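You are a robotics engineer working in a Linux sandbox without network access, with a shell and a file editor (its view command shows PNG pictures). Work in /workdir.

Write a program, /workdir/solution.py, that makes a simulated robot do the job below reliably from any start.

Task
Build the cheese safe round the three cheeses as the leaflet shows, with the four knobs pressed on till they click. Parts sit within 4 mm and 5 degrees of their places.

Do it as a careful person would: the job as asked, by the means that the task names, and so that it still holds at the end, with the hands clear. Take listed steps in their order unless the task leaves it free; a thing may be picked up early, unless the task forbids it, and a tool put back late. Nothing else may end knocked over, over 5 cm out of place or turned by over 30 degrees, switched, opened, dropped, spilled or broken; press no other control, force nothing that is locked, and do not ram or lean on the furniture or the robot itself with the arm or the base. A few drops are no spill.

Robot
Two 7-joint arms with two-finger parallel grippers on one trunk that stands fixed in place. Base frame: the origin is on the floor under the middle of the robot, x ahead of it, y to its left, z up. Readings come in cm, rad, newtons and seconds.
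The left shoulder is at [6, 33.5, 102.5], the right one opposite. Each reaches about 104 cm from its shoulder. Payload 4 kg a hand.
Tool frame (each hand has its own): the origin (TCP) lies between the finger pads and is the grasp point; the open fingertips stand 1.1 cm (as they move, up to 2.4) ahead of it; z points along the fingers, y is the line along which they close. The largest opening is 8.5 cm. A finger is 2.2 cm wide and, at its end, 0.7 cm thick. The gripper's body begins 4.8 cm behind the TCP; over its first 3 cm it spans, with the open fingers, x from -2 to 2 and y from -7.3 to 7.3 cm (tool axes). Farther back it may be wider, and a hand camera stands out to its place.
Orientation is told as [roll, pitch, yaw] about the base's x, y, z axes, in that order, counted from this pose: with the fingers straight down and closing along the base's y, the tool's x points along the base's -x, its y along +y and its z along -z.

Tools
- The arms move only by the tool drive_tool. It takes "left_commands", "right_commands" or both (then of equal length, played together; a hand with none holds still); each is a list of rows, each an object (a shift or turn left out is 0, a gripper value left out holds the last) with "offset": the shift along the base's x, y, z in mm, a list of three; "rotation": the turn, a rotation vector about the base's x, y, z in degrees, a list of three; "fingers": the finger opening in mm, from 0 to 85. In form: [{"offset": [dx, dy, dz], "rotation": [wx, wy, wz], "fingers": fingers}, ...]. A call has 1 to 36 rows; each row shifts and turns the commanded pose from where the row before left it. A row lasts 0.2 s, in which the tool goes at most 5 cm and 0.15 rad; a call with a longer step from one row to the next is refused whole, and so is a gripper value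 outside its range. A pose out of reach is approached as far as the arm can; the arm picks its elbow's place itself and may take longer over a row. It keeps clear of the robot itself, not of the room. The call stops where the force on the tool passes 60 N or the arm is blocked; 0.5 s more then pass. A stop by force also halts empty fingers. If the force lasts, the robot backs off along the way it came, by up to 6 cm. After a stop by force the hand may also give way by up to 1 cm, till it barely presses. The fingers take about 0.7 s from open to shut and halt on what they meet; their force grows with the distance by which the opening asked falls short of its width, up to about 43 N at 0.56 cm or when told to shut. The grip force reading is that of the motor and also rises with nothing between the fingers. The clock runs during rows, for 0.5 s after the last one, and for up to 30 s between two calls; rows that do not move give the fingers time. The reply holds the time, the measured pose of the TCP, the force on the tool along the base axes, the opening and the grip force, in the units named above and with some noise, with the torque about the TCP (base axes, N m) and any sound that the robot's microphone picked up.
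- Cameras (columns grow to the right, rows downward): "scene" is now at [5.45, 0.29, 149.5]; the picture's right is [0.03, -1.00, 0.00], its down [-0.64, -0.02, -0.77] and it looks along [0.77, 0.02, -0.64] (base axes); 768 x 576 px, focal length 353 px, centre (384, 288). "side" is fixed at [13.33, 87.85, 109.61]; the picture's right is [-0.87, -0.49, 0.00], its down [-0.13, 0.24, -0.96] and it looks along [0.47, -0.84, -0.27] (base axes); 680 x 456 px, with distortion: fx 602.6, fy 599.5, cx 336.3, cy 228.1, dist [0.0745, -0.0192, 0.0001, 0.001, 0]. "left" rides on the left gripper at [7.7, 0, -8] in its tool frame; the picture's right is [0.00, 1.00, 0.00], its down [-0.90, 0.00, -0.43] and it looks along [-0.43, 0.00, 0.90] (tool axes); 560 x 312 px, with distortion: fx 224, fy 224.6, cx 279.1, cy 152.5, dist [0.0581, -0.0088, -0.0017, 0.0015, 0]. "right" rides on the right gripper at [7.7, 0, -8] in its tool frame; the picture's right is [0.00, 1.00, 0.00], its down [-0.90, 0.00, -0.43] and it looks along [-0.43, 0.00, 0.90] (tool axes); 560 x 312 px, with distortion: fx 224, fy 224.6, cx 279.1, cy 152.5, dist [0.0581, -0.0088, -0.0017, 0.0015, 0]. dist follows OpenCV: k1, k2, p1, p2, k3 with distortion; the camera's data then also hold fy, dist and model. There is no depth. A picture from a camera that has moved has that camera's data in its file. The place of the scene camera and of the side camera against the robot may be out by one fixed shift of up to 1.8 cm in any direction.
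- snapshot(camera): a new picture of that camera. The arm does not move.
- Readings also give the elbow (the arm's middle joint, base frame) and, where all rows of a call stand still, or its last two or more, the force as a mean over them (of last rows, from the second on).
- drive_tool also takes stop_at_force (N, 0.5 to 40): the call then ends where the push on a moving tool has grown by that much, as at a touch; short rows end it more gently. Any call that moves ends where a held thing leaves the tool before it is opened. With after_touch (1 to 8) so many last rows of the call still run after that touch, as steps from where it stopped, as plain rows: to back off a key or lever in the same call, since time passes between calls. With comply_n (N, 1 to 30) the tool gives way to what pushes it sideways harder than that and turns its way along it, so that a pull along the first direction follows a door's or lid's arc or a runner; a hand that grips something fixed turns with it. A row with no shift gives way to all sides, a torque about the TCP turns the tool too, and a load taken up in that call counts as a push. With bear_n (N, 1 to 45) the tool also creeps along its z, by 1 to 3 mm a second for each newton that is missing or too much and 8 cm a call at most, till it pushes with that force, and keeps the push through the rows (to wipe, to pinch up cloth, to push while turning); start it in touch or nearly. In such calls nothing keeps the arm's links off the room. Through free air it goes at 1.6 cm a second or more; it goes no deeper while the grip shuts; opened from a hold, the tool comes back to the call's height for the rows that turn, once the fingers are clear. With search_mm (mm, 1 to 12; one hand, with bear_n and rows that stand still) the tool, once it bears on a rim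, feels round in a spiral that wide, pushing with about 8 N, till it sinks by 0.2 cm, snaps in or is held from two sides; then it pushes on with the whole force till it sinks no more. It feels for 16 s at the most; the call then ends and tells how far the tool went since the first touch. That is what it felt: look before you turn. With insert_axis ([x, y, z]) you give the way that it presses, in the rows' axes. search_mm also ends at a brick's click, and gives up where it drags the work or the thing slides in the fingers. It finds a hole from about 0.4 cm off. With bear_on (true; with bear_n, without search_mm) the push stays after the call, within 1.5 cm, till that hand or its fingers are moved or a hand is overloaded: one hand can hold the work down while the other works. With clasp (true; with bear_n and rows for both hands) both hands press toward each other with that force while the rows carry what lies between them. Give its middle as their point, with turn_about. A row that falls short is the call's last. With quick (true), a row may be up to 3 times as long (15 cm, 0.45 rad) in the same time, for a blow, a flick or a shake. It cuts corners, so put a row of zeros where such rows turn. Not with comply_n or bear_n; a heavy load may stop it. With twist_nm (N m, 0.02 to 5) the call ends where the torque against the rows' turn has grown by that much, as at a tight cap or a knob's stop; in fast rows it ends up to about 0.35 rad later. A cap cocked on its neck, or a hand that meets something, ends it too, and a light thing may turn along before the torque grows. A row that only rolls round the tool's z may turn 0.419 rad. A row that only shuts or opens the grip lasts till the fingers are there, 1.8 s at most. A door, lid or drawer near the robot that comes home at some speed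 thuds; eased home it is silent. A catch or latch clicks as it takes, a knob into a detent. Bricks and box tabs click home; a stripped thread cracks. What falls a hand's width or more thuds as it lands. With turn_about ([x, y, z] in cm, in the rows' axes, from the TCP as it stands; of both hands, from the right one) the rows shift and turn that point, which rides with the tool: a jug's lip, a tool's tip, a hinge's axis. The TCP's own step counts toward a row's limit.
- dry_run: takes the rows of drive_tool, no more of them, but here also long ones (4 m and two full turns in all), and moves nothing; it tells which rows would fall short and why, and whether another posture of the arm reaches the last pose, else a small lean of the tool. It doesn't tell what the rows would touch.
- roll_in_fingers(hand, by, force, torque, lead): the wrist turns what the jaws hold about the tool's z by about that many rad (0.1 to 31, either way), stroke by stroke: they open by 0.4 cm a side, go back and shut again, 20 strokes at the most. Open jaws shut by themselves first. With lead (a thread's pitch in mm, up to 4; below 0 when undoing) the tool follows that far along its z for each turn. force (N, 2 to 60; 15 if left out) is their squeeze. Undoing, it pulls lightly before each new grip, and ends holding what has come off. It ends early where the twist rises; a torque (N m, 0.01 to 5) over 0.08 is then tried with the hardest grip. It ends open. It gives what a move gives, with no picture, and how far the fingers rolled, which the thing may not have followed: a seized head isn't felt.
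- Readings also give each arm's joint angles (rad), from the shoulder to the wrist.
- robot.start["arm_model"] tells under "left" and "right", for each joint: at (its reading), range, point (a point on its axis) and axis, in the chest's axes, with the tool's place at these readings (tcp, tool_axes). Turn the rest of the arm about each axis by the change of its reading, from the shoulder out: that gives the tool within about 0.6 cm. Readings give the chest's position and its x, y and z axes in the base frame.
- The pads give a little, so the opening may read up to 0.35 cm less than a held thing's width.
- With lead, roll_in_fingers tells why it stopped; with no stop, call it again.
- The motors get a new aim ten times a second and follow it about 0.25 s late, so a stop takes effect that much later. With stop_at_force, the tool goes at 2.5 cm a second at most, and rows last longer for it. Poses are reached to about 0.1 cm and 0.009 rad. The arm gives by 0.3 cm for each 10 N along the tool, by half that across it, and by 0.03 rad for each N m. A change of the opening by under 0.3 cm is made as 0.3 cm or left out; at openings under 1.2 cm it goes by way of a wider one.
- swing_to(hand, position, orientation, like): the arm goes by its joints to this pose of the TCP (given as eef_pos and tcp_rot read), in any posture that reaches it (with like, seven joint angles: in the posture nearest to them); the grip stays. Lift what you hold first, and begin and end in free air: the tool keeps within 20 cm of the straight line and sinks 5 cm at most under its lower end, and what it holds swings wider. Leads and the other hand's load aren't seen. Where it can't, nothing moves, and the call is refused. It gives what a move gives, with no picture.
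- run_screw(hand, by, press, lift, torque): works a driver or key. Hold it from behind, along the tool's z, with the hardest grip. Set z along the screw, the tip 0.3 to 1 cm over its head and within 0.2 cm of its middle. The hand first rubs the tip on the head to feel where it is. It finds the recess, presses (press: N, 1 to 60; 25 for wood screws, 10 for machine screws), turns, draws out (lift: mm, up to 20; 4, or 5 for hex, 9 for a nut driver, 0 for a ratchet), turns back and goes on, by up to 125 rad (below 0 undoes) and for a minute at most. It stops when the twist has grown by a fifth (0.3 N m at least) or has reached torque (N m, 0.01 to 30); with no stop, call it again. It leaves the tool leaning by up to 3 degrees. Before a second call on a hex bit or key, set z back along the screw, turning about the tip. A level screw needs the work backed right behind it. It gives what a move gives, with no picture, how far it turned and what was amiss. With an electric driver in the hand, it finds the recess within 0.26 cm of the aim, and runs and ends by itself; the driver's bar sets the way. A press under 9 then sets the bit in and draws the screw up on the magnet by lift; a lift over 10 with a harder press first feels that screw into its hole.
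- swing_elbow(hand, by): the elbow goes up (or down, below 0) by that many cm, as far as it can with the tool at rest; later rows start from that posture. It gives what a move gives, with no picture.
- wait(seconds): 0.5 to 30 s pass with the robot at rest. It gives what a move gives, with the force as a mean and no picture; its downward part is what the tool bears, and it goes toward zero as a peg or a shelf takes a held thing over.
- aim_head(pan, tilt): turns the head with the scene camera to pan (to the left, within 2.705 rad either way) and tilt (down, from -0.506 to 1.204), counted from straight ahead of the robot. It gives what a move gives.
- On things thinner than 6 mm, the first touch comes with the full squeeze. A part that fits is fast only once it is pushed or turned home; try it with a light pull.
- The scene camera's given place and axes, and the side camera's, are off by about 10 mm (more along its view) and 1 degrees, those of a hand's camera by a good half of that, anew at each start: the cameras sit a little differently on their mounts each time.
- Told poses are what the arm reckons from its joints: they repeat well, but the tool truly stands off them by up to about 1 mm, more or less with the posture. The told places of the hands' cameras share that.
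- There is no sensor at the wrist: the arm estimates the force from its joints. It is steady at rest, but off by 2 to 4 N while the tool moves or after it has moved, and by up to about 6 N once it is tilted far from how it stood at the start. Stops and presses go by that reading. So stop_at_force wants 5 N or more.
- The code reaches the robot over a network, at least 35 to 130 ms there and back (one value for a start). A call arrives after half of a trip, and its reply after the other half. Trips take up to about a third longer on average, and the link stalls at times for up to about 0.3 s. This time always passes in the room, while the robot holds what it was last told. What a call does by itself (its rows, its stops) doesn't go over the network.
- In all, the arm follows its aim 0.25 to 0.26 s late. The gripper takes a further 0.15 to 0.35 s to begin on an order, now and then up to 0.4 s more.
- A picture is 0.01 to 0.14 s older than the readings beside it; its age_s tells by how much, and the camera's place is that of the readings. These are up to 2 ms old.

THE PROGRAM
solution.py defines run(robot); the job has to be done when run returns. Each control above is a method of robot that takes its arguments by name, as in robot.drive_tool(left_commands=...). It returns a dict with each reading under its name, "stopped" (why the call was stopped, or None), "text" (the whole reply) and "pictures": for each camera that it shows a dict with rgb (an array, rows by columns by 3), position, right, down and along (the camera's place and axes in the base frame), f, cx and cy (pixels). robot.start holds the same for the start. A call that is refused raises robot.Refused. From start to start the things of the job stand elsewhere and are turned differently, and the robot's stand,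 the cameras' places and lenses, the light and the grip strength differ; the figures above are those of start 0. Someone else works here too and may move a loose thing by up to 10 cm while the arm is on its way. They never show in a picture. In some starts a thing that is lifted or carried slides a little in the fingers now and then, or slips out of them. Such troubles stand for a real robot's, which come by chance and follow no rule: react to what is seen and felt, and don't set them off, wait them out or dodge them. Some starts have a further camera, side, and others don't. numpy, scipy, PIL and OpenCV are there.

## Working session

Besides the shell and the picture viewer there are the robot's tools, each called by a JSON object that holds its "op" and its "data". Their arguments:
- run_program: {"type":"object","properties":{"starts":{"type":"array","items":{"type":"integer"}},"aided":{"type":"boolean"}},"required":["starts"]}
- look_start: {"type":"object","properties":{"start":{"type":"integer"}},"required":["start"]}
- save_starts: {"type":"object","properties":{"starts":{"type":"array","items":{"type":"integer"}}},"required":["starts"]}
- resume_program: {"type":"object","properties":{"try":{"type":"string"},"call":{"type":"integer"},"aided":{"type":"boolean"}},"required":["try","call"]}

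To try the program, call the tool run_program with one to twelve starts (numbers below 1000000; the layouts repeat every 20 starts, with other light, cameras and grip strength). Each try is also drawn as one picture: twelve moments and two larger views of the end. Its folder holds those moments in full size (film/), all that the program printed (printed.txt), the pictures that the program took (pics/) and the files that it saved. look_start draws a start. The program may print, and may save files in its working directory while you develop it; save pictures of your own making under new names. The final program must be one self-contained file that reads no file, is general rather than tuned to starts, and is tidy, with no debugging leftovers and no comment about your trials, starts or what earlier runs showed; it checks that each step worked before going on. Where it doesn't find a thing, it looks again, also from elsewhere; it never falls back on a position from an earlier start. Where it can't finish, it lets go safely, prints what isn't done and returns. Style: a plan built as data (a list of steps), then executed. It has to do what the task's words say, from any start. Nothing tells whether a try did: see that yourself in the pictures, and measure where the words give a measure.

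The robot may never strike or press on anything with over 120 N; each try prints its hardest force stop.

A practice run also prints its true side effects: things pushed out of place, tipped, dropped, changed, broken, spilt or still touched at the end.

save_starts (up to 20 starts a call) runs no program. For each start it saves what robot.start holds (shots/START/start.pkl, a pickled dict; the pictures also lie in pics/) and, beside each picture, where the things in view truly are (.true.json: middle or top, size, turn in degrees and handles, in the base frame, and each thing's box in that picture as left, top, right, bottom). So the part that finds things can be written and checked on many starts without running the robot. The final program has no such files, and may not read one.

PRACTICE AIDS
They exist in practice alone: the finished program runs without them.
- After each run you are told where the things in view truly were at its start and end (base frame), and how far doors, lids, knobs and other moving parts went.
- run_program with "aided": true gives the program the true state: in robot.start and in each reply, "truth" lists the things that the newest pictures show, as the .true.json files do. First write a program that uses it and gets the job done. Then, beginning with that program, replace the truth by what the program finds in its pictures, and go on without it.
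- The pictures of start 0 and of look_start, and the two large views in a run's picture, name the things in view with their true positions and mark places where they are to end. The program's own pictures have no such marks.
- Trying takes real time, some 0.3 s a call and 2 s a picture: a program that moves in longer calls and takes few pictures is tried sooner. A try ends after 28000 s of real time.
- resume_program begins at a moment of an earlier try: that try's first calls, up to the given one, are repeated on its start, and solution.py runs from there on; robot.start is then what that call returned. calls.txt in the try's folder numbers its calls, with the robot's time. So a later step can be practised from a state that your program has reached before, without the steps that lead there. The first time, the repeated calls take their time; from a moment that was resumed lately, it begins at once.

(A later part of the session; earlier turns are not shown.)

```bash
cd /workdir/dev; sed -n 430,830p src/f_job.py
```

```text
    def reach(self, grasp, leaving):
        """The arm's slack on the way down to where a grasp leaves its part."""
        arm = self.arms[grasp.kind.hand]
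        return min(arm.slack(leaving), arm.slack(at_level(leaving, max(leaving[2, 3], self.carry_height(grasp.grip)))))

    def workable(self, ideas):
        """Of some grasps, those that the arm reaches at both ends without meeting anything, the best first.

        Only to move a knob may the fingers come to rest on the rack.
        """
        options = []
        for grasp in ideas:
            part, kind, arm = grasp.part, grasp.kind, self.arms[grasp.kind.hand]
            taking, leaving = grasp.tool, self.floor @ grasp.seat @ grasp.grip
            slack = min(arm.slack(taking), arm.slack(shift(z=max(kind.stands, 3)) @ taking), self.reach(grasp, leaving))
            if slack >= 0:
                cost = (grasp.cost + 2 * max(0, 2 - slack) + abs(heading_of(leaving) - heading_of(taking)) / 400
                        + 10 * max(0, arm.sticks_out(taking), arm.sticks_out(leaving))
                        + 6 * sum(np.cos(np.radians(heading_of(taking) - np.array(part.barred))) ** 2))
                options += [(cost, grasp, 0.4, []), (cost + 25, grasp, 0.15, [])]
                options += [(cost + 50, grasp, 0.15, [RACK])] * (grasp.purpose == "move")
        for cost, grasp, margin, ignored in sorted(options, key=lambda option: option[0]):
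            part, kind = grasp.part, grasp.kind
            if (self.is_free(grasp.tool, kind.width + kind.play, margin, [part, *ignored])
                    and self.is_free(self.floor @ grasp.seat @ grasp.grip, kind.width + 0.8, margin, [part])):
                yield replace(grasp, cost=cost)

    def free_spot(self, knob):
        """A place on the tray, in the floor's frame, where there is room round a knob."""
        room = lambda place: min([6] + [apart(place, other.pose) for other in self.loose if other is not knob])
        spot = max((self.rack @ shift(-5.5, y) for y in (0, 5, -5, 7.5, -7.5)), key=room)
        return inverse(self.floor) @ shift(*spot[:3, 3]) @ turn(z=yaw_of(knob.pose))

    def seatings(self, part, name):
        kind = part.kind
        return [Grasp(name, part, kind.grip(heading, lean), SEATS[name][1] @ turn(z=way), "seat", pitch,
                      lean / 5 + abs(pitch))
                for heading, lean, pitch, way in itertools.product(kind.headings, kind.leans, kind.pitches, kind.ways)]

    def tippings(self, knob, name):
        """The grasps that tip a fallen knob onto its next face."""
        kind, spot = knob.kind, self.free_spot(knob)
        tipped = shift(z=1.35) @ turn(y=-TIP_UP) @ shift(z=-kind.hold)
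        return [Grasp(name, knob, kind.grip(heading, lean), spot @ turn(z=way) @ tipped, "tip up", cost=abs(lean) / 5)
                for heading, lean, way in itertools.product(kind.headings, kind.leans, kind.ways)]

    def cost_of_tipping(self, knob, name, place):
        """What it would take to tip a knob up if it lay in another place."""
        later, moved = copy.copy(self), Part(knob.kind, self.floor @ place)
        later.loose = [moved if part is knob else part for part in self.loose]
        return next((grasp.cost for grasp in later.workable(later.tippings(moved, name))), 99)

    def moves(self, knob, name):
        """The grasps that move a knob to where it is easier to get at. A lying one is best taken by its ends."""
        kind, lying, ideas = knob.kind, knob.kind is LYING_KNOB, []
        for way in kind.ways:
            place = self.free_spot(knob) @ turn(z=way)
            cost = 50 + (self.cost_of_tipping(knob, name, place) if lying else 0)
            for heading in every(15):
                askew = 10 * abs(np.cos(np.radians(heading))) * (1 + abs(np.sin(np.radians(heading))))
                ideas.append(Grasp(name, knob, kind.grip(heading, 0), place, "move", cost=cost + askew * lying))
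        return ideas

    def best_grasp(self, part, name):
        grasp = next(self.workable((self.tippings if part.kind.fallen else self.seatings)(part, name)), None)
        if part.kind.name == KNOB.name and (part.barred or not grasp or grasp.cost > 50):
            return next(self.workable(self.moves(part, name)), grasp)
        return grasp

    def choose(self, name):
        options = [self.best_grasp(part, name) for part in self.loose if part.kind.name == SEATS[name][0].name]
        if not any(options):
            raise Trouble(f"there is no way to take the {name} to its place")
        return min(filter(None, options), key=lambda grasp: grasp.cost + apart(grasp.part.pose, self.floor) / 100)

    def approach(self, name):
        """Goes over a part and looks, till it is where the grasp expects it."""
        sought = SEATS[name][0]
        arm = self.use(sought.hand)
        for _ in range(6):
            if self.missing(sought):
                self.take_stock(sought.hand, [self.vacant[sought.name]] if sought.name in self.vacant else [])
            for part in [part for part in self.loose if part.unsure and part.kind.name == sought.name]:
                self.survey(part)
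            if self.missing(sought):
                continue
            grasp = self.choose(name)
            part, kind, expected = grasp.part, grasp.kind, grasp.tool
            arm.fingers(kind.width + kind.play)
            arm.travel(arm.within_reach(shift(z=kind.reach_over + 4.5) @ expected), CLEAR + 2)
            view = arm.view().among(self.bodies([part]))
            found = self.see_part(view, part)
            if not found:
                self.loose.remove(part)
                self.vacant.setdefault(sought.name, part.pose)
                continue
            part.pose, rack = found[0].pose, self.rack
            if sought is KNOB:
                self.see_rack(view)
            moved = max(apart(expected, grasp.tool), 2 * apart(rack, self.rack))
            if moved < 1 and abs(wrap(heading_of(expected) - heading_of(grasp.tool))) < 10:
                return grasp, view
        raise Trouble(f"the {sought.name} is not where it was seen")

    def straddle(self, grasp, earlier):
        """Lowers the open fingers round the part, and centres them on what a last look shows.

        A knob that is only to be moved is taken by its top if the fingers come to rest on something beside it.
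        """
        part, kind, arm, tool = grasp.part, grasp.kind, self.arms[grasp.kind.hand], grasp.tool
        over = shift(z=kind.reach_over + 0.6) @ tool
        arm.go(over)
        arm.settle(over, (0, 0, 2), 0.08)
        spread = kind.doubt * (0.6, 0.6, 2.5, 1, 1, 0.6)
        short = arm.sink(tool, 0.4, 12)
        if short > 0.3:
            part.barred += (heading_of(tool),)
            if grasp.purpose != "move" or short > kind.reach_over - 0.4:
                raise Trouble(f"the fingers met something on their way to the {kind.name}")
            clear = shift(z=short + 0.2)
            grasp.grip, tool, spread[2] = clear @ grasp.grip, clear @ tool, 0
            arm.go(tool)
        view = arm.view().among(self.bodies([part]))
        seen = best_fit([earlier, view], kind.shape, [part.pose], spread, kind.handle(part.pose))
        if min(seen.support, fit([view], kind.shape, seen.pose, spread / 3).support + 0.1) < kind.evidence:
            raise Trouble(f"the {kind.name} is not between the fingers")
        part.pose = seen.pose
        if np.linalg.norm((grasp.tool - tool)[:3, 3]) > 0.8:
            raise Trouble(f"the {kind.name} is not midway between the fingers")
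        arm.settle(grasp.tool, (0, 0, 2), 0.06)

    def pick(self, name):
        grasp, view = self.approach(name)
        kind, arm = grasp.kind, self.arms[grasp.kind.hand]
        self.straddle(grasp, view)
        give = 0.9 if grasp.purpose == "move" else 0.35
        if not (arm.take_softly(kind.width, kind.soft) if kind.soft else arm.take(kind.width, give)):
            arm.fingers(kind.width + kind.play)
            raise Trouble(f"the fingers missed the {kind.name}")
        self.loose.remove(grasp.part)
        self.held = grasp
        self.vacant.setdefault(kind.name, grasp.part.pose)
        off = apply(inverse(arm.pose), grasp.tool[:3, 3]) * (1, 0, 1)
        grasp.in_hand = grasp.as_taken = shift(*off) @ inverse(grasp.grip)
        arm.go(shift(z=max(kind.stands, 1)) @ arm.pose, 0.8)

    def fetch(self, name):
        """Ends with a part in the hand that can go on the seat as it is held."""
        kind = SEATS[name][0]
        for _ in range(12):
            grasp = self.held
            if grasp is None:
                self.draw_floor_near()
                if kind is ROOF:
                    self.measure_for(self.choose(name))
                self.pick(name)
            elif grasp.purpose != "seat":
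                self.put_down(grasp, self.floor @ grasp.seat, unsure=True)
            elif self.reach(grasp, self.floor @ grasp.seat @ inverse(grasp.in_hand)) < -1:
                self.put_down(grasp, grasp.part.pose)
            else:
                return grasp
        raise Trouble(f"no {kind.name} could be taken up the right way")

    def measure_for(self, grasp):
        """Looks at the safe from where the hand will be, before it holds a part that hides the safe."""
        arm = self.use(grasp.kind.hand)
        arm.fingers(WIDE)
        for _ in range(3):
            before = self.floor
            arm.travel(arm.within_reach(shift(z=5) @ before @ grasp.seat @ grasp.grip), CLEAR + 3)
            if self.see_safe(arm.view(), 12) and apart(before, self.floor) < 1:
                return
        raise Trouble("the safe is not where it was seen")

    # ---- seating it

    def watch(self, grasp):
        """Measures a held pane near its seat with the other hand's camera."""
        arm, other, seat = self.arms["right"], self.arms["left"], self.floor @ grasp.seat
        middle = apply(seat, (0, 0, grasp.kind.entry + 3))
        stands = [other.looking_at(middle, heading, -35, 40) for heading in range(60, 145, 5)]

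        def merit(stand):
            facing = abs(np.cos(np.radians(heading_of(stand) - yaw_of(seat))))
            return other.slack(stand) > 0.5, min(facing, 0.85), -abs(heading_of(stand) - 110)

        stand = max(stands, key=merit)
        if apart(other.pose, stand) > 2:
            other.travel(stand, CLEAR + 5)
        view = other.view().among([(finger_shape(arm.reading("width")), arm.pose)])
        view.camera = self.true_camera(view.among([(grasp.kind.shape, arm.pose @ grasp.in_hand)]))
        grasp.in_hand = grasp.seen_from_side(view.among(self.bodies()), arm.pose)

    def look_past(self, grasp):
        """A view past the held part, which is measured in it unless it is a pane.

        A slide is believed only if it shows against a second background too. Then the hand has moved for that.
        """
        arm = self.arms[grasp.kind.hand]
        views = [arm.view()]
        in_hand = grasp.in_hand if grasp.kind.face else grasp.seen_in(views)
        if grasp.has_moved_to(in_hand):
            height = max(arm.pose[2, 3], self.carry_height(inverse(in_hand)))
            aside = shift(*-3 * unit(arm.pose[:3, 0] * (1, 1, 0))) @ at_level(arm.pose, height)
            arm.travel(arm.within_reach(aside), height)
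            views.append(arm.view())
            in_hand = grasp.seen_in(views)
        grasp.in_hand = in_hand
        return views[-1].among([(grasp.kind.shape, arm.pose @ in_hand)])

    def carry(self, grasp, goal):
        """Up with room to spare, as the part may slide down in the fingers, across and down."""
        self.arms[grasp.kind.hand].travel(goal, self.carry_height(inverse(grasp.in_hand)) + 2.2)

    def line_up(self, grasp):
        """Carries the part to the safe, and measures both in one picture."""
        kind, arm = grasp.kind, self.arms[grasp.kind.hand]
        toward, sideways, up = kind.glance
        sure = apart(arm.pose @ grasp.in_hand, self.floor @ grasp.seat) < 1
        for radius in (0, 0, 3, 14, 14, 14):
            entry = shift(z=kind.entry) @ self.floor @ grasp.seat @ inverse(grasp.in_hand)
            if self.reach(grasp, entry) < -1:
                raise Trouble(f"the seat of the {grasp.name} is out of reach")
            ways = apply(turn(z=heading_of(entry)), [(toward, sideways, up), (toward, -sideways, up)])
            stand = min((shift(*way) @ entry for way in ways), key=lambda pose: apart(pose, shift(*arm.shoulder)))
            height = self.carry_height(inverse(grasp.in_hand))
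            low = stand[2, 3] < height - 2
            stand = arm.within_reach(stand if sure and low else at_level(stand, max(height, stand[2, 3])))
            self.carry(grasp, stand)
            before = self.floor
            steady = self.see_safe(self.look_past(grasp), radius) and apart(before, self.floor) < 0.8
            if kind.face:
                self.watch(grasp)
            if kind is ROOF and apart(before, self.floor) < 0.5:
                self.floor = before
            if steady and (sure or not low) and arm.pose[2, 3] < stand[2, 3] + 2:
                return
            sure = steady
        raise Trouble("the safe is not where it was seen")

    def in_grooves(self, grasp):
        """Whether the held pane is seen upright and midway between its posts."""
        arm = self.arms[grasp.kind.hand]
        if not self.see_safe(self.look_past(grasp)):
            return False
        if (arm.pose @ grasp.in_hand)[2, 3] > TABLE + grasp.kind.entry / 2:
            self.watch(grasp)
        off = inverse(self.floor @ grasp.seat) @ arm.pose @ grasp.in_hand
        return np.linalg.norm(off[:2, 3]) < 0.5 and np.linalg.norm(rotation_vector(off)) < 3

    def lower(self, grasp, seated):
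        """Lowers the held part till it is seated, and tells whether it got there."""
        kind, arm = grasp.kind, self.arms[grasp.kind.hand]
        room, first, pace, retreat = (0.9, 2.0, 0.3, 2.0) if kind.face else (0.5, 0.7, 0.15, 0.5)
        over = shift(z=kind.entry + room) @ seated
        arm.go(at_level(over, max(arm.pose[2, 3], over[2, 3])))
        arm.go(over, 1.5)
        arm.settle(over, grasp.in_hand[:3, 3])
        stages = [(kind.entry - first, 0.1, 0.4)] * (kind.entry > 0) + [(-0.1, pace, 0.4 + kind.entry / 5)]
        for height, pace, allowed in stages:
            if arm.sink(shift(z=height) @ seated, pace) > allowed or kind.face and not self.in_grooves(grasp):
                arm.go(at_level(arm.pose, over[2, 3] + retreat), 1)
                return False
        return True

    def put_in(self, grasp):
        """Tries the seat, and a little to each side. What needs no holder is taken anew after that."""
        misses = [(0, 0), (0, 0), *circle(0.12, count=4)] if grasp.kind is not ROOF else [(0, 0)]
        for miss in misses:
            self.line_up(grasp)
            if self.lower(grasp, shift(*miss) @ self.floor @ grasp.seat @ inverse(grasp.in_hand)):
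                return
        if not grasp.kind.stands and grasp.part.ground == TRAY:
            self.put_down(grasp, grasp.part.pose, unsure=grasp.kind is KNOB)
        raise Trouble(f"the {grasp.kind.name} would not go in")

    def put_down(self, grasp, place, unsure=False):
        """Leaves the held part loose on its tray, in its holder if it has one."""
        arm, tool = self.arms[grasp.kind.hand], place @ inverse(grasp.in_hand)
        over = shift(z=grasp.kind.stands + 1.5) @ tool
        self.carry(grasp, over)
        for miss in [(0, 0), *circle(0.12, count=4)]:
            arm.settle(shift(*miss) @ over, grasp.in_hand[:3, 3])
            if arm.sink(shift(*miss, -0.05) @ tool, 0.15) < 1:
                break
            arm.go(over, 1)
        else:
            arm.sink(tool, 0.15)
        self.let_go(grasp)
        foot = place if grasp.purpose == "seat" else shift(*apply(place, (0, 0, grasp.kind.hold))[:2], TRAY)
        self.loose.append(Part(grasp.kind, foot, grasp.part.ground, unsure=unsure))

    def let_go(self, grasp):
        kind, arm = grasp.kind, self.arms[grasp.kind.hand]
        self.held = None
        arm.fingers(kind.width + 0.8)
        arm.go(shift(z=kind.reach_over + 1) @ arm.pose, 1.5)

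    def inspect(self, name):
        """Makes sure that a built part sits on its seat. If it doesn't, it counts as loose again."""
        part = self.built[name]
        kind, arm = part.kind, self.use(part.kind.hand)
        top = apply(self.floor @ part.pose, (0, 0, kind.shape.height))
        arm.go(arm.within_reach(at_level(arm.pose, max(arm.pose[2, 3] + 3, CLEAR + 2))))
        arm.fingers(WIDE)
        views = []
        for view in itertools.chain([arm.view()], self.views_of(arm, top, 22)):
            self.see_safe(view, 1) or self.see_safe(view, 14)
            place = self.floor @ part.pose
            views.append(view.among(self.bodies([part]) + [(FLOOR.shape, self.floor)]))
            found = self.see_part(views[-1], Part(kind, place, place[2, 3]))
            if found and kind.sits(place, found[0].pose):
                return
        del self.built[name]
        starts = [seen.pose for seen in found] + [shift(z=z) @ place for z in np.arange(0, kind.entry + 0.5, 0.5)]
        seen = best_fit(views, kind.shape, starts, kind.doubt * (1, 1, 3, 1, 1, 1))
        if seen.support > SEEN:
            self.loose.append(Part(kind, seen.pose, seen.pose[2, 3]))
        self.knob_fell |= kind is KNOB
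        raise Trouble(f"the {name} is not on its seat")

    def build_in(self, name):
        """Puts a part on its seat unless it is there already, and checks it."""
        if name not in self.built:
            grasp = self.fetch(name)
            self.clicks_before = self.link.clicks
            self.put_in(grasp)
            self.built[name] = Part(grasp.kind, grasp.seat)
            self.let_go(grasp)
        self.inspect(name)

    def build_in_gouda(self, name):
        """The same, and makes sure that the wax faces the way that the leaflet shows."""
        self.build_in(name)
        place = self.floor @ self.built[name].pose
        seen = self.see_wax(self.built[name], place)
        if not seen:
            raise Trouble("the gouda's ends were not seen")
        if abs(yaw_of(inverse(place) @ seen.pose)) > 90:
            del self.built[name]
            self.loose.append(seen)
            raise Trouble("the gouda's wax faces the wrong way")

    def fasten(self, name):
        self.build_in(name)
        if self.link.clicks == self.clicks_before:
            self.press_home(self.built[name])
            self.inspect(name)

    def press_home(self, knob):
        """Presses a knob with the shut fingertips till it clicks.

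        Tips that lean bear on it with their lower edge, which has to be near its middle.
        """
        arm = self.arms[KNOB.hand]
        top = apply(self.floor @ knob.pose, (0, 0, KNOB.shape.height))
        for edge in (0.8, 0.4, 1.2):
            touches = [hand_pose(top, yaw_of(self.floor), lean) @ shift(edge - 0.8 * (lean == 0), 0, -pad_reach(0))
                       for lean in LEANS]
            touch = next((pose for pose in touches if arm.slack(shift(z=3) @ pose) > 0.5), touches[-1])
            arm.travel(shift(z=3) @ touch, touch[2, 3] + 3)
            arm.fingers(0)
            if arm.press(touch):
                return
        raise Trouble("the knob did not click")

    # ---- after trouble

    def note_slip(self, grasp, arm):
        """A part that slipped out is first sought on its seat, if it was over that, or else where it came from."""
        self.held = None
        if apart(arm.pose @ grasp.in_hand, self.floor @ grasp.seat) < 1 and grasp.purpose == "seat":
            self.built[grasp.name] = Part(grasp.kind, grasp.seat)
        elif grasp.kind.name == KNOB.name:
            self.knob_fell = True
        else:
            self.loose.append(grasp.part)

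    def recover(self):
        """Brings the empty hands up, ready for another go."""
        for arm in self.arms.values():
            if not arm.grip:
                if self.held and self.held.kind.hand == arm.side:
                    self.note_slip(self.held, arm)
                arm.fingers(min(WIDE, arm.reading("width") + 0.4))
                arm.rise(CLEAR + 3)
                arm.fingers(WIDE)

    def give_up(self):
        """Puts a held part back where it was taken from, and takes the hands clear."""
        self.recover()
        if self.held:
            self.put_down(self.held, self.held.part.pose)
        self.use(None)
```

```bash
cd /workdir/dev; cat src/g_plan.py; cat hooks.py build.py r1.py
```

```text
# ---------------------------------------------------------------- the plan

ATTEMPTS = 6


@dataclass(frozen=True)
class Step:
    what: str
    action: Callable
    arguments: tuple = ()


def placed(kind, x, y, z, yaw=0.0):
    return kind, shift(x, y, z) @ turn(z=yaw)


def each(verb, action, *names):
    return [Step(f"{verb} the {name}", action, (name,)) for name in names]


POST_FOOT = FLOOR_HEIGHT - TENON
ROOF_FOOT = POST_FOOT + POST_TOP
KNOB_FOOT = ROOF_FOOT + ROOF_THICKNESS + 0.1

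# Where the leaflet shows each part, in the floor's frame.
SEATS = {"back left post": placed(POST, 7.2, 7.2, POST_FOOT, 0),
         "back right post": placed(POST, 7.2, -7.2, POST_FOOT, -90),
         "front left post": placed(POST, -7.2, 7.2, POST_FOOT, 90),
         "front right post": placed(POST, -7.2, -7.2, POST_FOOT, 180),
         "camembert": placed(CAMEMBERT, 2.4, 2.8, FLOOR_HEIGHT),
         "blue cheese wedge": placed(WEDGE, 2.4, -3.4, FLOOR_HEIGHT),
         "gouda block": placed(GOUDA, -3.4, 0, FLOOR_HEIGHT, -90),
         "left panel": placed(PANEL, 0, 7.2, FLOOR_HEIGHT, 90),
         "back panel": placed(PANEL, 7.2, 0, FLOOR_HEIGHT),
         "right panel": placed(PANEL, 0, -7.2, FLOOR_HEIGHT, 90),
         "roof": placed(ROOF, 0, 0, ROOF_FOOT),
         "door": placed(DOOR, -7.2, 0, FLOOR_HEIGHT),
         "back left knob": placed(KNOB, 7.8, 7.8, KNOB_FOOT),
         "back right knob": placed(KNOB, 7.8, -7.8, KNOB_FOOT),
         "front left knob": placed(KNOB, -7.8, 7.8, KNOB_FOOT),
         "front right knob": placed(KNOB, -7.8, -7.8, KNOB_FOOT)}

PLAN = [
    Step("move the arms aside", Job.get_ready),
    Step("find the floor", Job.find_floor),
    Step("bring the floor within reach", Job.draw_floor_near),
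    Step("calibrate the left camera", Job.calibrate_camera, ("left",)),
    Step("calibrate the right camera", Job.calibrate_camera, ("right",)),
    Step("find the posts, panels, door and knobs", Job.take_stock, ("right",)),
    Step("note where the rack is", Job.note_rack),
    *each("stand", Job.build_in, "back left post", "back right post", "front left post", "front right post"),
    Step("find the cheeses and the roof", Job.take_stock, ("left",)),
    *each("set down", Job.build_in, "camembert", "blue cheese wedge"),
    *each("set down", Job.build_in_gouda, "gouda block"),
    *each("check", Job.build_in, "camembert", "blue cheese wedge"),
    *each("slide in", Job.build_in, "left panel", "back panel", "right panel"),
    *each("put on", Job.build_in, "roof"),
    *each("slide in", Job.build_in, "door"),
    *each("press on", Job.fasten, "back left knob", "back right knob", "front left knob", "front right knob"),
    Step("take the hands clear", Job.use, (None,)),
]


def carry_out(job, step):
    """Tries a step till it works. Returns the last trouble if it never does."""
    last = None
    for _ in range(ATTEMPTS):
        try:
            if last:
                job.recover()
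            step.action(job, *step.arguments)
            return None
        except Trouble as trouble:
            last = trouble
    return last


def run(robot):
    job = Job(robot)
    for number, step in enumerate(PLAN):
        trouble = carry_out(job, step)
        if trouble:
            carry_out(job, Step("let go safely", Job.give_up))
            print(f"Stopped: {trouble}. Not done: " + "; ".join(s.what for s in PLAN[number:]))
            return
    print("The cheese safe is built.")


# ======== development hooks (not part of the final program)
import pickle, time, traceback, functools, inspect as _insp
_LOG=open('log.txt','w'); _SN=[]; _ST={'n':0,'step':'','truth':None,'job':None,'t0':time.time()}
np.set_printoptions(precision=2,suppress=True,linewidth=200)
def log(*a): print(*a,file=_LOG,flush=True)
def tilt_of(pose): return np.degrees(np.arccos(np.clip(abs(pose[2, 2]), 0, 1)))
def ps(T): return '(%.2f %.2f %.2f y%.1f t%.1f)'%(*T[:3,3],yaw_of(T),tilt_of(T))
def six(T): return '[%.2f %.2f %.2f | %.1f %.1f %.1f]'%(*T[:3,3],*rotation_vector(T))
_call=Link.call
def _c(self,tool,**a):
    r=_call(self,tool,**a); _ST['n']+=1
    if 'truth' in r: _ST['truth']=r['truth']
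    for h,sg in(('left',1),('right',-1)):
        if sg*r[h+'_elbow'][1]>max(59,_ST.get('el'+h,0)+1): log('    ELBOW #%d'%_ST['n'],tool,r[h+'_elbow'],r[h+'_eef_pos'],np.degrees(r[h+'_tcp_rot']).round(),np.round(r[h+'_joint angles'],1))
        _ST['el'+h]=max(_ST.get('el'+h,0),sg*r[h+'_elbow'][1])
    extra={k:v for k,v in r.items() if k not in self.robot.start and 'allow a turn' not in k and 'mean force' not in k and k!='truth'}
    h=a.get('hand') or ('left' if 'left_commands' in a else 'right')
    rows=a.get(h+'_commands',[])
    if r['stopped'] or extra or tool in('swing_elbow','swing_to') or (tool=='drive_tool' and 'press' in _ST['step'] and r[h+'_force'][2]>6) or 'stop_at_force' in a or 'bear_n' in a or 0:
        log('    #%d'%_ST['n'],'t%.0f'%r['clock'],h[0],{k:v for k,v in a.items() if 'commands' not in k} or rows[0].get('fingers',''),r[h+'_eef_pos'],'F',r[h+'_force'],'w',r[h+'_width'],r[h+'_grip_force'],str(r['stopped'] or '')[:150],str(extra or '')[:260])
    return r
Link.call=_c
_picture=Link.picture
def _p(self,camera):
    n=len(self.casts[camera]); p=_picture(self,camera); r={}; _ST['n']+=1
    if n==6 or n==0: log('  cast',camera,np.median(self.casts[camera],0))
    q=dict(p,rgb=p['rgb'].round().astype(np.uint8)); job=_ST['job']
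    q.update(cam=camera,name=_ST['step'],truth=r.get('truth'),last={k:v for k,v in self.readings.items() if k not in('pictures','truth','text')},
             mount=job.arms[camera].mount if camera in job.arms else None,floor=job.floor,rack=job.rack,call=_ST['n'],
             loose=[(x.kind.name,x.pose) for x in job.loose],built=[(x.kind.name,x.pose) for x in job.built.values()])
    _SN.append(q); _ST['pic']=len(_SN)-1
    if r.get('truth'): _ST['truth']=r['truth']
    return p
Link.picture=_p
_fit=fit
def fit(*a,**k):
    s=_fit(*a,**k); _ST.setdefault('fits',[]).append(s); return s
def _wrap(cls,name,after):
    f=getattr(cls,name)
    @functools.wraps(f)
    def g(self,*a,**k):
        _ST['fits']=[]; r=f(self,*a,**k); after(self,r,*a,**k); return r
    setattr(cls,name,g)
def _sup(): return ' '.join('%.2f'%s.support for s in sorted(_ST['fits'],key=lambda s:-s.support)[:5])
def _tr(name): return [(t['centre'],t['yaw'],t['tilt']) for t in (_ST['truth'] or []) if name in t['name']]
def _caller(): return [f.function for f in _insp.stack(0) if f.function in('recognise','approach','inspect','straddle','lower','survey')][:1]
_wrap(Job,'recognise',lambda s,r,view,kind,*a,**k: log('  p%d'%_ST['pic'],'recognise',kind.name,['%.0f,%.0f:%.2f'%(*x.pose[:2,3],x.support) for x in r]))
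_wrap(Job,'take_stock',lambda s,r,side,*a: log('  stock',[x.kind.name+ps(x.kind.handle(x.pose))[:-6] for x in s.loose if x.kind.hand==side]))
def _part(s,r,view,part):
    c=_caller()
    if c==['approach']: log('  p%d'%_ST['pic'],'near',part.kind.name,*([six(inverse(part.kind.handle(part.pose))@part.kind.handle(r[0].pose)),'%.2f'%r[0].support,ps(r[0].pose)] if r else ['NONE',_sup()]))
    if c==['inspect']: log('  p%d'%_ST['pic'],'inspect',*([six(inverse(part.kind.handle(part.pose))@part.kind.handle(r[0].pose)),'%.2f'%r[0].support] if r else ['NONE',_sup()]))
_wrap(Job,'see_part',_part)
_bf=best_fit
def best_fit(views,shape,poses,*a):
    r=_bf(views,shape,poses,*a)
    if len(views)>1: log('  p%d'%_ST['pic'],'twoview' if _caller()!=['survey'] else 'hypo',six(inverse(a[1])@r.pose@inverse(poses[0])@a[1] if a[1:] else inverse(poses[0])@r.pose),'%.2f'%r.support,ps(r.pose),*(['last %.2f'%_fit(views[-1:],shape,r.pose,a[0]/3).support] if a[1:] else []))
    return r
_wrap(Job,'see_safe',lambda s,r,*a,**k: log('  p%d'%_ST['pic'],'safe',bool(r),ps(s.floor),_sup(),_tr('floor')))
def _held(s,r,views):
    _SN[-1]['held']=(s.kind.name,s.in_hand,r); _SN[-1]['grasp']=(s.as_taken,_caller())
    pads=shift(z=pad_reach(s.kind.width)-s.kind.bite)
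    log('  p%d'%_ST['pic'],'held',six(inverse(pads)@r@inverse(s.in_hand)@pads),'%.2f'%_ST['fits'][0].support,'%.2f'%max(x.support for x in _ST['fits']),*(['2VIEWS'] if len(views)>1 else []),*(['entered'] if _caller()==['lower'] else []))
_wrap(Grasp,'seen_in',_held)
def _side(s,r,view,tool):
    _SN[-1]['side']=(s.kind.name,s.in_hand,r,tool,s.as_taken); b=best(_ST['fits']); pads=tool@s.pads
    log('  p%d'%_ST['pic'],'side',six(inverse(pads)@b.pose@inverse(tool@s.in_hand)@pads),_sup(),'->',six(inverse(s.pads)@r@inverse(s.as_taken)@s.pads))
_wrap(Grasp,'seen_from_side',_side)
_wrap(Job,'in_grooves',lambda s,r,g: log('  p%d'%_ST['pic'],'grooves',r,six(inverse(s.floor@g.seat)@s.arms['right'].pose@g.in_hand)))
_wrap(Job,'see_attitude',lambda s,r,k: log('  p%d'%_ST['pic'],'SURVEY',[({UPTURNED_KNOB:'upturned',LYING_KNOB:'lying',KNOB:'upright'}.get(p.kind),ps(p.pose)) for p in [r] if p],_tr('knob')))
_tw=toward_wax
def toward_wax(view,pose):
    r=_tw(view,pose); eye=apply(inverse(pose),view.eye); sd=np.sign(eye[0]); end=np.array([(2.3*sd,y,z) for y in(-.6,.6) for z in(1.1,1.5)]); si=eye-end.mean(0)
    t=sample(view.tones,view.project(apply(pose,end))[None])[0].mean(0)
    log('  p%d'%_ST['pic'],'WAX px %.1f tone %.2f'%(2.6*view.focal[0]*sd*si[0]/(si@si),t[0]-t[1]),None if r is None else ps(r),_tr('gouda')); return r
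_wrap(Job,'put_down',lambda s,r,g,place,**k: log('  PUTDOWN',ps(place)))
_wrap(Job,'see_rack',lambda s,r,v: log('  p%d'%_ST['pic'],'rack',ps(s.rack),_sup()))
_wrap(Job,'pull_floor',lambda s,r,way: log('  pulled',way,ps(s.floor)))
_wrap(Job,'choose',lambda s,r,*a: log('  choose',ps(r.part.pose),'pick h%.0f lean %.0f pitch %.0f -> h%.0f cost %.1f '%(heading_of(r.tool),tilt_of(r.grip),r.pitch,heading_of(s.floor@r.seat@r.grip),r.cost)+r.purpose))
def _slip(s,r,g,arm):
    log('  SLIP',g.name,'tool',ps(arm.pose),'picked',ps(g.part.pose)); s.link.picture(arm.side); log('  TRUTH',_tr(g.part.kind.name))
_wrap(Job,'note_slip',_slip)
_wrap(Job,'hints',lambda s,r,*a: log('  p%d'%_ST['pic'],'hints',['%s %.0f,%.0f:%.2f'%(k.name,*x.pose[:2,3],x.support) for k,x in r[:14]]))
_sq=Arm.squeeze
def _q(self,o):
    f=_sq(self,o); log('    squeeze #%d %.3f -> w %.2f F %.1f'%(_ST['n'],o,self.reading('width'),f),self.reading('eef_pos')); return f
Arm.squeeze=_q
_set=Arm.settle
def _s(self,goal,point,*a):
    n=_ST['n']; _set(self,goal,point,*a); _ST['n']-n>4 and log('    settle',_ST['n']-n,(apply(self.pose,point)-apply(goal,point)),'J',np.round(self.reading('joint angles'),1))
Arm.settle=_s
_cal=calibrate
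def calibrate(*a):
    r=_cal(*a); log('  calibrate',six(r[0]),ps(r[1]),'%.3f'%r[2]); return r
_init=Job.__init__
_STATES=[]
def _i(self,robot):
    st=_ST.get('resume')
    if st: robot.start['arm_model']=st['model']
    _init(self,robot); _ST['job']=self
    if st:
        K={k.name:k for k in PARTS}; _ST['n']=st['n']; self.floor=st['floor']
        self.loose=[Part(K[n],T) for n,T in st['loose']]; self.built={n:Part(SEATS[n][0],T) for n,T in st['built'].items()}
        self.loose=[p for p in self.loose if p.kind.name not in _ST.get('forget',())]
        for h in self.arms: self.arms[h].mount=st['mount'][h]
        self.link.casts=st.get('casts',self.link.casts)
        self.vacant=dict(st.get('vacant') or _ST.get('vacant',{})); self.knob_fell=st.get('fell',False); self.rack=st.get('rack',_ST.get('rack'))
        for p in self.loose: p.unsure=p.kind is GOUDA or p.kind is KNOB and (self.knob_fell or _ST.get('unsure',False))
        PLAN[:]=PLAN[[s.what for s in PLAN].index(st['what']):]
Job.__init__=_i
def _step(st):
    def act(job,*a):
        _STATES.append(dict(casts=copy.deepcopy(job.link.casts),what=st.what,n=_ST['n'],vacant=dict(job.vacant),rack=job.rack,fell=job.knob_fell,floor=job.floor,loose=[(x.kind.name,x.pose) for x in job.loose],built={n:x.pose for n,x in job.built.items()},mount={h:a.mount for h,a in job.arms.items()},model=job.link.robot.start['arm_model']))
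        _ST['step']=st.what; log('== %s  (call %d, %.0f s real)'%(st.what,_ST['n'],time.time()-_ST['t0']))
        try: return getattr(Job,st.action.__name__)(job,*a)
        except Trouble as e: log('  TROUBLE',repr(e)); raise
    return Step(st.what,act,st.arguments)
PLAN=[_step(s) for s in PLAN]
_run=run
def run(robot):
    try: _run(robot)
    except Exception as e: log(traceback.format_exc()); print('EXC',repr(e),_ST['step'])
    finally: pickle.dump(_SN,open('snaps.pkl','wb')); pickle.dump(_STATES,open('states.pkl','wb')); log('elbows',_ST.get('elleft'),_ST.get('elright'),'calls',_ST['n'],'real %.0f'%(time.time()-_ST['t0']))
"""build.py [final] [resume RUN STEP] [extra.py ...]"""
import glob,sys,pickle,base64
args=sys.argv[1:]
s='\n\n'.join(open(f).read().strip('\n')+'\n' for f in sorted(glob.glob('/workdir/dev/src/*.py')))
if 'final' not in args:
    s+=open('/workdir/dev/hooks.py').read()
    if 'resume' in args:
        k=args.index('resume'); run,step=args[k+1:k+3]; del args[k:k+3]
        folder=sorted(glob.glob(f'/workdir/runs/{run}*'))[0]
        st=[x for x in pickle.load(open(folder+'/states.pkl','rb')) if step.split('#')[0] in x['what']][int((step+'#0').split('#')[1])]
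        print(folder.split('/')[-1],'call',st['n'],st['what'])
        s+='\n_ST["resume"]=pickle.loads(__import__("base64").b64decode(%r))\n'%base64.b64encode(pickle.dumps(st))
    for f in args: s+='\n'+open(f).read()
open('/workdir/solution.py','w').write(s); compile(s,'solution.py','exec'); print(len(s.splitlines()),'lines')
from t13 import *
S=load('057_start455')
for k in (99,100,104):
    p=S[k]; j,v,T=mk(p); v=v.from_hand(); taken=p['grasp'][0]; pads=shift(z=pad_reach(ROOF.width)-ROOF.bite)
    for spread in ([.2,.04,.12,.3,1,.3],[.2,.04,.12,.3,1,1.5],[.2,.1,.12,3,3,2]):
        s=best(fit([v],ROOF.shape,taken@turn(z=a),spread,pads) for a in(0,2.5,-2.5,5,-5)); d=inverse(pads)@s.pose@inverse(taken)@pads
        print(k,spread,d[:3,3].round(2),rotation_vector(d).round(1),round(s.support,2))
```

```bash
cd /workdir/dev; cat t13.py lib.py ov.py ed.py lg.sh x_hem.py x_one.py; grep -n "held" ../runs/046_start69/log.txt | sed -n 1,30p
```

```text
import sys,time; sys.path.insert(0,'/workdir/dev')
from lib import *
class J(Job):
    def __init__(s,p):
        s.floor=p['floor']; s.loose=[Part(KINDS[n],T) for n,T in p['loose']]; s.built={k:Part(KINDS[n],T) for k,(n,T) in enumerate(p['built'])}
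def mk(p):
    T=toolpose(p); return J(p),View(p,None if p['mount'] is None or np.allclose(p['mount'],np.eye(4)) else p['mount'],[(finger_shape(p['last'][p['cam']+'_width']),T)]),T
def ps(T): return '(%.2f %.2f %.2f y%.1f t%.1f)'%(*T[:3,3],yaw_of(T),tilt_of(T))
if __name__=='__main__':
  S=load('024_start3'); ims=[]
  for k in (36,37,38):
    p=S[k]; j,v,T=mk(p); bl=[(SHAPES[p['held'][0]],T@p['held'][2])] if 'held' in p else []
    print(k,ps(j.floor),TT(p['truth'],'floor')[0]['centre'],TT(p['truth'],'floor')[0]['yaw'])
    for r in (0,1):
        j.floor=p['floor']; t=time.time(); j.see_safe(v,r,bl); print(r,ps(j.floor),time.time()-t)
        if k>36: ims.append(overlay(v,[(FLOOR.shape,j.floor)]+[(q.kind.shape,j.floor@q.pose) for q in j.frame()],sc=1.7,label='%d r%d'%(k,r)))
  mont(ims,2,'/workdir/view/a.png')
import glob, pickle, sys, os
for f in sorted(glob.glob('/workdir/dev/src/*.py')): exec(compile(open(f).read(),f,'exec'))
sys.path.insert(0,'/workdir/dev')
from mont import mont
np.set_printoptions(precision=3,suppress=True,linewidth=200)
def tilt_of(pose): return np.degrees(np.arccos(np.clip(abs(pose[2, 2]), 0, 1)))
def load(run): return pickle.load(open(sorted(glob.glob(f'/workdir/runs/{run}*/snaps.pkl'))[0],'rb'))
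def TT(truth,name): return [t for t in truth if name in t['name']]
def toolpose(p):
    h=p['cam']; T=shift(*p['last'][h+'_eef_pos']); T[:3,:3]=Rotation.from_euler('xyz',p['last'][h+'_tcp_rot']).as_matrix()@np.diag([-1.,1,-1]); return T
def tpose(t,dyaw=90): return shift(*t['centre'][:2],t['foot_top_z'][0])@turn(z=t['yaw']+dyaw)
def overlay(v,items,sc=2,crop=None,pad=25,flip=True,label=None):
    im=v.image[:,:,::-1].clip(0,255).astype(np.uint8); px=[v.edges(s,T)[1] for s,T in items]; o=np.zeros(2)
    if crop:
        a=np.concatenate(px) if sum(map(len,px)) else v.size[None]/2; c=(a.min(0)+a.max(0))/2 if crop is True or len(crop)==2 else np.array(crop[2:]); wh=(a.max(0)-a.min(0)+2*pad) if crop is True else np.array(crop[:2])
        wh=np.minimum(wh,v.size).astype(int); o=np.clip(c-wh/2,0,v.size-wh).astype(int); im=im[o[1]:o[1]+wh[1],o[0]:o[0]+wh[0]]
    im=cv2.resize(im,None,fx=sc,fy=sc,interpolation=cv2.INTER_CUBIC)
    for k,a in enumerate(px):
        for q in a: cv2.circle(im,tuple((((q-o+.5)*sc-.5)*16).astype(int).tolist()),20,[(0,255,0),(255,255,0),(255,0,255),(0,0,255)][k%4],-1,cv2.LINE_AA,4)
    if flip and v.size[1]==312: im=im[::-1,::-1].copy()
    if label is not None: cv2.putText(im,str(label),(5,18),0,.55,(0,255,255),1)
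    return im
NAMES={'floor':'floor','post':'post','panel':'panel','door':'door','knob':'knob','roof':'roof','camembert':'camembert','wedge':'wedge','gouda':'gouda'}
def truthposes(T):
    out=[]
    for k in NAMES:
        for t in TT(T,k):
            P=tpose(t,0 if k in('post','wedge','gouda','camembert') else 90)
            if k=='door' and t['tilt']==3: P=P@shift(-.35)@turn(y=3)
            out.append((k,P))
    return out
SHAPES={k.name:k.shape for k in PARTS+(FLOOR,)}
KINDS={k.name:k for k in PARTS+(FLOOR,)}
SHAPES.update(panelface=PANEL.face,doorface=DOOR.face)
"""ov.py scale cols RUN:idx[:kind][:truth] ... overlays of the program's belief (taken from the NEXT picture's record) or of the truth"""
import sys; sys.path.insert(0,'/workdir/dev')
from lib import *
ims=[]; C={}
for a in sys.argv[3:]:
    f=a.split(':'); S=C.setdefault(f[0],load(f[0])); k=int(f[1]); p=S[k]; q=S[min(k+1,len(S)-1)]
    v=View(p,p['mount'])
    items=[(n,T) for n,T in q['loose']]+[(n,q['floor']@T) for n,T in q['built']]+([('floor',q['floor'])] if q['floor'] is not None else [])
    if 'truth' in f: items=truthposes(p['truth'])
    if 'held' in p and 'truth' not in f: items.append((p['held'][0],toolpose(p)@p['held'][2]))
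    if 'side' in p and 'truth' not in f: items.append((p['side'][0]+'face',p['side'][3]@p['side'][2]))
    if len(f)>2 and f[2]: items=[x for x in items if x[0] in f[2].split(',')]
    ims.append(overlay(v,[(SHAPES[n],T) for n,T in items],sc=float(sys.argv[1]),label=a[4:]))
mont(ims,int(sys.argv[2]),'/workdir/view/a.png')
def sub(p,*pairs):
    p='/workdir/dev/'+p if not p.startswith('/') else p
    s=open(p).read()
    for a,b in pairs:
        assert s.count(a)==1,(p,a,s.count(a))
        s=s.replace(a,b)
    open(p,'w').write(s)
#!/bin/bash
# lg.sh RUN [from-step] [to-step]
f=$(ls -d /workdir/runs/$1*|head -1)/log.txt
awk -v a="$2" -v b="$3" 'BEGIN{p=(a=="")} /^==/{ if(a!=""&&index($0,a))p=1; else if(b!=""&&index($0,b))p=0 } p' $f | sed -e 's/ \[(\[.*$//' -e "s/{'stop_at_force': \([0-9.]*\)}/S\1/" | cut -c1-${W:-210}
# practice only: tips knobs over and puts them against the rack, the rim and the cleats
_fasten=Job.fasten
def _do(job,part,ideas):
    ch,kd,fr=Job.choose,Job.knob_detours,Job.is_free
    Job.knob_detours=lambda s,k,n: ideas(k,n); part.barred=(0,)
    Job.choose=lambda s,n: next(s.grasps(part,n))
    Job.is_free=lambda s,t,o,m,w=(): fr(s,t,o,m,w if o>3.5 or t[2,2]>-.99 else [*w,RACK])
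    try: job.pick('back left knob'); g=job.held; job.put_down(g,job.floor@g.seat)
    finally: Job.choose,Job.knob_detours,Job.is_free=ch,kd,fr
    job.arms['right'].rise(CLEAR+3); return job.loose[-1]
def _hem(job,tips,x,y,yaw,tipz,headings):
    part=min([p for p in job.loose if p.kind is KNOB],key=lambda p:p.pose[1,3]); y0=apply(inverse(job.rack),part.pose[:3,3])[1]
    spot=lambda: inverse(job.floor)@job.rack@shift(-5.5,float(np.clip(y0,-7,7)))
    for rep in range(tips):
        if rep==0: part.kind=replace(UPTURNED_KNOB,shape=KNOB.shape)
        part=_do(job,part,lambda k,n:[Grasp(n,k,k.kind.grip(h,l),spot()@turn(z=w)@shift(z=1.35)@turn(y=72 if rep else -72)@shift(z=-1.05),'tip up') for h in k.kind.headings for l in (-30,42) for w in every(30)])
        job.survey(part); part=job.loose[-1]
    kind=part.kind
    part=_do(job,part,lambda k,n:[Grasp(n,k,shift(z=tipz-(k.kind.hold-k.kind.bite))@k.kind.grip(h,0),inverse(job.floor)@job.rack@shift(x,y)@turn(z=yaw+w),'move') for h in headings for w in (0,180)])
    part.unsure=True; job.knob_fell=True
    job.hidden=[q for q in job.loose if q is not part and q.kind.name=='knob']
_ch0=Job.choose
def _ch(s,n):
    knobs=[p for p in s.loose if p.kind.name=='knob']; hid=[q for q in getattr(s,'hidden',[]) if q in knobs]
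    if len(hid)==len(knobs): hid=[]
    gr=Job.grasps; Job.grasps=lambda s,p,n: iter(()) if p in hid else gr(s,p,n)
    try: return _ch0(s,n)
    finally: Job.grasps=gr
Job.choose=_ch
def fasten(job,name):
    t=_HEM.pop(name,None)
    if t: job.hidden=[]; _hem(job,*t); job.link.picture('right'); log('  HEMMED',_tr('knob'))
    _fasten(job,name)
Job.fasten=fasten
_ST['rack']=shift(40.4,-31.3,TRAY)@turn(z=10)
_HEM={'back left knob':(1,-2.9,-6,40,1.45,(90,270)),'back right knob':(1,-2.68,-3,90,1.45,(0,180)),'front left knob':(2,-2.68,-3,0,1.45,every(45)),'front right knob':(1,-8.2,-10.2,0,1.2,(0,90,180,270))}
_i0=Job.__init__
def _i1(self,robot):
    _i0(self,robot); PLAN[:]=PLAN[:1]
Job.__init__=_i1
46:  p22 held [0.03 -0.03 0.08 | -0.2 -0.3 0.0] 0.89 0.89
48:  p23 held [0.02 0.03 0.04 | -0.1 0.1 0.0] 0.88 0.89
54:  p24 held [-0.03 -0.01 -0.00 | 0.1 -0.1 0.0] 0.91 0.91
68:  p28 held [-0.15 -0.07 0.19 | -0.0 0.7 -0.0] 0.92 0.92
70:  p29 held [0.03 0.01 -0.05 | -0.0 -0.1 0.1] 0.87 0.87
76:  p30 held [-0.02 0.04 0.02 | 0.1 0.5 0.0] 0.89 0.89
90:  p34 held [-0.19 0.09 0.12 | -0.2 0.7 0.0] 0.83 0.85
92:  p35 held [-0.01 -0.03 0.00 | -0.0 0.2 -0.0] 0.87 0.87
98:  p36 held [0.02 -0.04 0.00 | 0.3 -0.4 -0.0] 0.84 0.85
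111:  p40 held [-0.12 -0.06 0.01 | 0.1 0.4 -0.1] 0.88 0.88
113:  p41 held [0.03 -0.01 -0.02 | -0.1 -0.1 0.1] 0.84 0.85
145:  p48 held [-0.06 -0.06 -0.00 | 0.0 0.0 0.0] 0.80 0.80
147:  p49 held [0.04 -0.03 0.00 | -0.1 0.0 0.0] 0.83 0.83
177:    #456 t626 l 51.050000000000026 [56.95, -2.24, 79.57] F [-1.1, -0.7, 0.8] w 5.45 0.9 stopped in row 1 (left hand): the held thing left the tool; the commanded pose is now the measured one {'stopped in row 1 (left hand)': 'the held thing left the tool; the commanded pose is now the measured one'}
180:  p56 held [-0.03 -0.06 -0.00 | -0.0 0.0 0.0] 0.68 0.68
193:  p60 held [-0.04 0.06 -0.00 | 0.1 -0.6 -0.1] 0.71 0.71
195:  p61 held [0.01 0.02 0.00 | 0.0 0.1 0.0] 0.74 0.74
217:  p68 held [-0.01 0.08 0.00 | 0.1 -0.7 0.0] 0.83 0.83
230:  p72 held [0.10 -0.06 0.00 | -0.1 -1.5 0.1] 0.70 0.70
232:  p73 held [-0.04 0.00 -0.00 | 0.1 0.5 0.0] 0.67 0.69
255:  p81 held [0.16 -0.08 0.00 | -0.0 -0.1 0.1] 0.59 0.59
330:  p112 held [0.24 -0.02 0.07 | -0.7 -0.2 0.2] 0.42 0.42
348:  p116 held [0.00 -0.05 -0.03 | -0.0 0.1 -0.0] 0.87 0.87
383:  p128 held [0.09 -0.02 -0.11 | 0.0 0.0 0.0] 0.87 0.87
401:  p133 held [0.03 0.00 -0.12 | 0.0 0.0 0.0] 0.85 0.85
407:  p134 held [-0.00 -0.00 0.03 | -0.0 0.0 0.0] 0.87 0.87
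424:    #1092 t1466 r  [37.65, -39.01, 95.73] F [0.3, 0.4, -2.0] w 0.0 18.7 stopped in row 5 (right hand): the held thing left the tool; the commanded pose is now the measured one {'stopped in row 5 (right hand)': 'the held thing left the tool; the commanded pose is now the measured one'}
443:  p151 held [0.06 -0.06 0.01 | -0.0 0.0 -0.0] 0.90 0.90
483:  p166 held [0.02 0.08 -0.02 | -0.0 -0.0 -0.0] 0.84 0.84
```

```bash
cd /workdir; grep -c . runs/0[45]*/log.txt | wc -l; grep -h -A1 "SLIP" runs/0[2345]*/log.txt | grep SLIP | cut -c1-150 | wc -l; for f in runs/0[2345]*/log.txt; do grep -H "SLIP" $f | cut -c1-150; done | grep -v "^runs/03[1-9]\|^runs/04[01]\|^runs/045" | head -40
```

```text
73
22
runs/029_start4/log.txt:  SLIP back right knob tool (53.76 -32.06 91.29 y-134.8 t0.4) picked (53.76 -32.02 74.46 y-0.0 t0.0)
runs/030_start12/log.txt:  SLIP front left knob tool (38.85 -24.94 91.20 y-89.7 t0.3) picked (38.95 -24.94 74.35 y-0.0 t0.0)
runs/030_start13/log.txt:  SLIP back panel tool (55.78 -29.88 87.77 y-82.9 t0.1) picked (55.78 -29.94 74.42 y7.1 t0.1)
runs/030_start6/log.txt:  SLIP back right knob tool (40.41 -46.20 91.20 y-90.2 t0.5) picked (40.46 -46.20 74.36 y-0.0 t0.0)
runs/042_start41/log.txt:  SLIP right panel tool (58.40 -32.78 87.67 y-90.6 t0.5) picked (58.34 -32.81 74.37 y-0.5 t0.4)
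runs/042_start57/log.txt:  SLIP back right knob tool (33.50 -36.07 92.26 y45.0 t9.4) picked (33.21 -36.31 74.49 y-0.0 t0.0)
runs/044_start42/log.txt:  SLIP right panel tool (69.40 -28.74 87.80 y-90.4 t0.3) picked (69.38 -28.81 74.42 y-0.4 t0.1)
runs/044_start55/log.txt:  SLIP back panel tool (64.33 -29.02 87.86 y-101.0 t5.1) picked (64.26 -28.62 74.46 y-11.2 t1.2)
runs/044_start55/log.txt:  SLIP back left knob tool (49.75 -18.08 94.93 y-179.6 t10.3) picked (50.07 -18.08 74.47 y-0.0 t0.0)
runs/044_start59/log.txt:  SLIP back panel tool (65.01 -30.64 87.97 y-89.9 t15.2) picked (65.27 -30.43 74.33 y-0.0 t1.5)
runs/046_start69/log.txt:  SLIP front left knob tool (37.65 -39.01 95.73 y180.0 t0.4) picked (37.69 -39.03 74.47 y-0.0 t0.0)
runs/049_start121/log.txt:  SLIP right panel tool (58.24 -32.74 87.67 y-90.4 t3.2) picked (58.26 -32.64 74.47 y-0.7 t0.5)
runs/049_start122/log.txt:  SLIP right panel tool (69.12 -28.78 101.03 y-90.3 t2.9) picked (69.18 -28.64 74.56 y-0.4 t1.1)
runs/049_start130/log.txt:  SLIP front right knob tool (36.86 -32.96 89.25 y-180.0 t0.2) picked (36.88 -33.01 74.32 y-0.0 t0.0)
runs/050_start134/log.txt:  SLIP camembert tool (40.05 34.34 94.79 y44.9 t0.2) picked (40.10 34.35 74.40 y-0.0 t0.0)
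runs/050_start157/log.txt:  SLIP front right knob tool (33.99 -39.02 88.48 y-74.9 t0.3) picked (35.25 -47.32 74.42 y-0.0 t0.0)
runs/050_start157/log.txt:  SLIP front right knob tool (36.70 -38.17 79.10 y179.8 t0.3) picked (36.73 -38.13 74.25 y-0.0 t0.0)
runs/057_start1003/log.txt:  SLIP front left post tool (47.42 -43.53 101.15 y101.0 t0.4) picked (47.41 -43.56 74.39 y10.6 t0.2)
```

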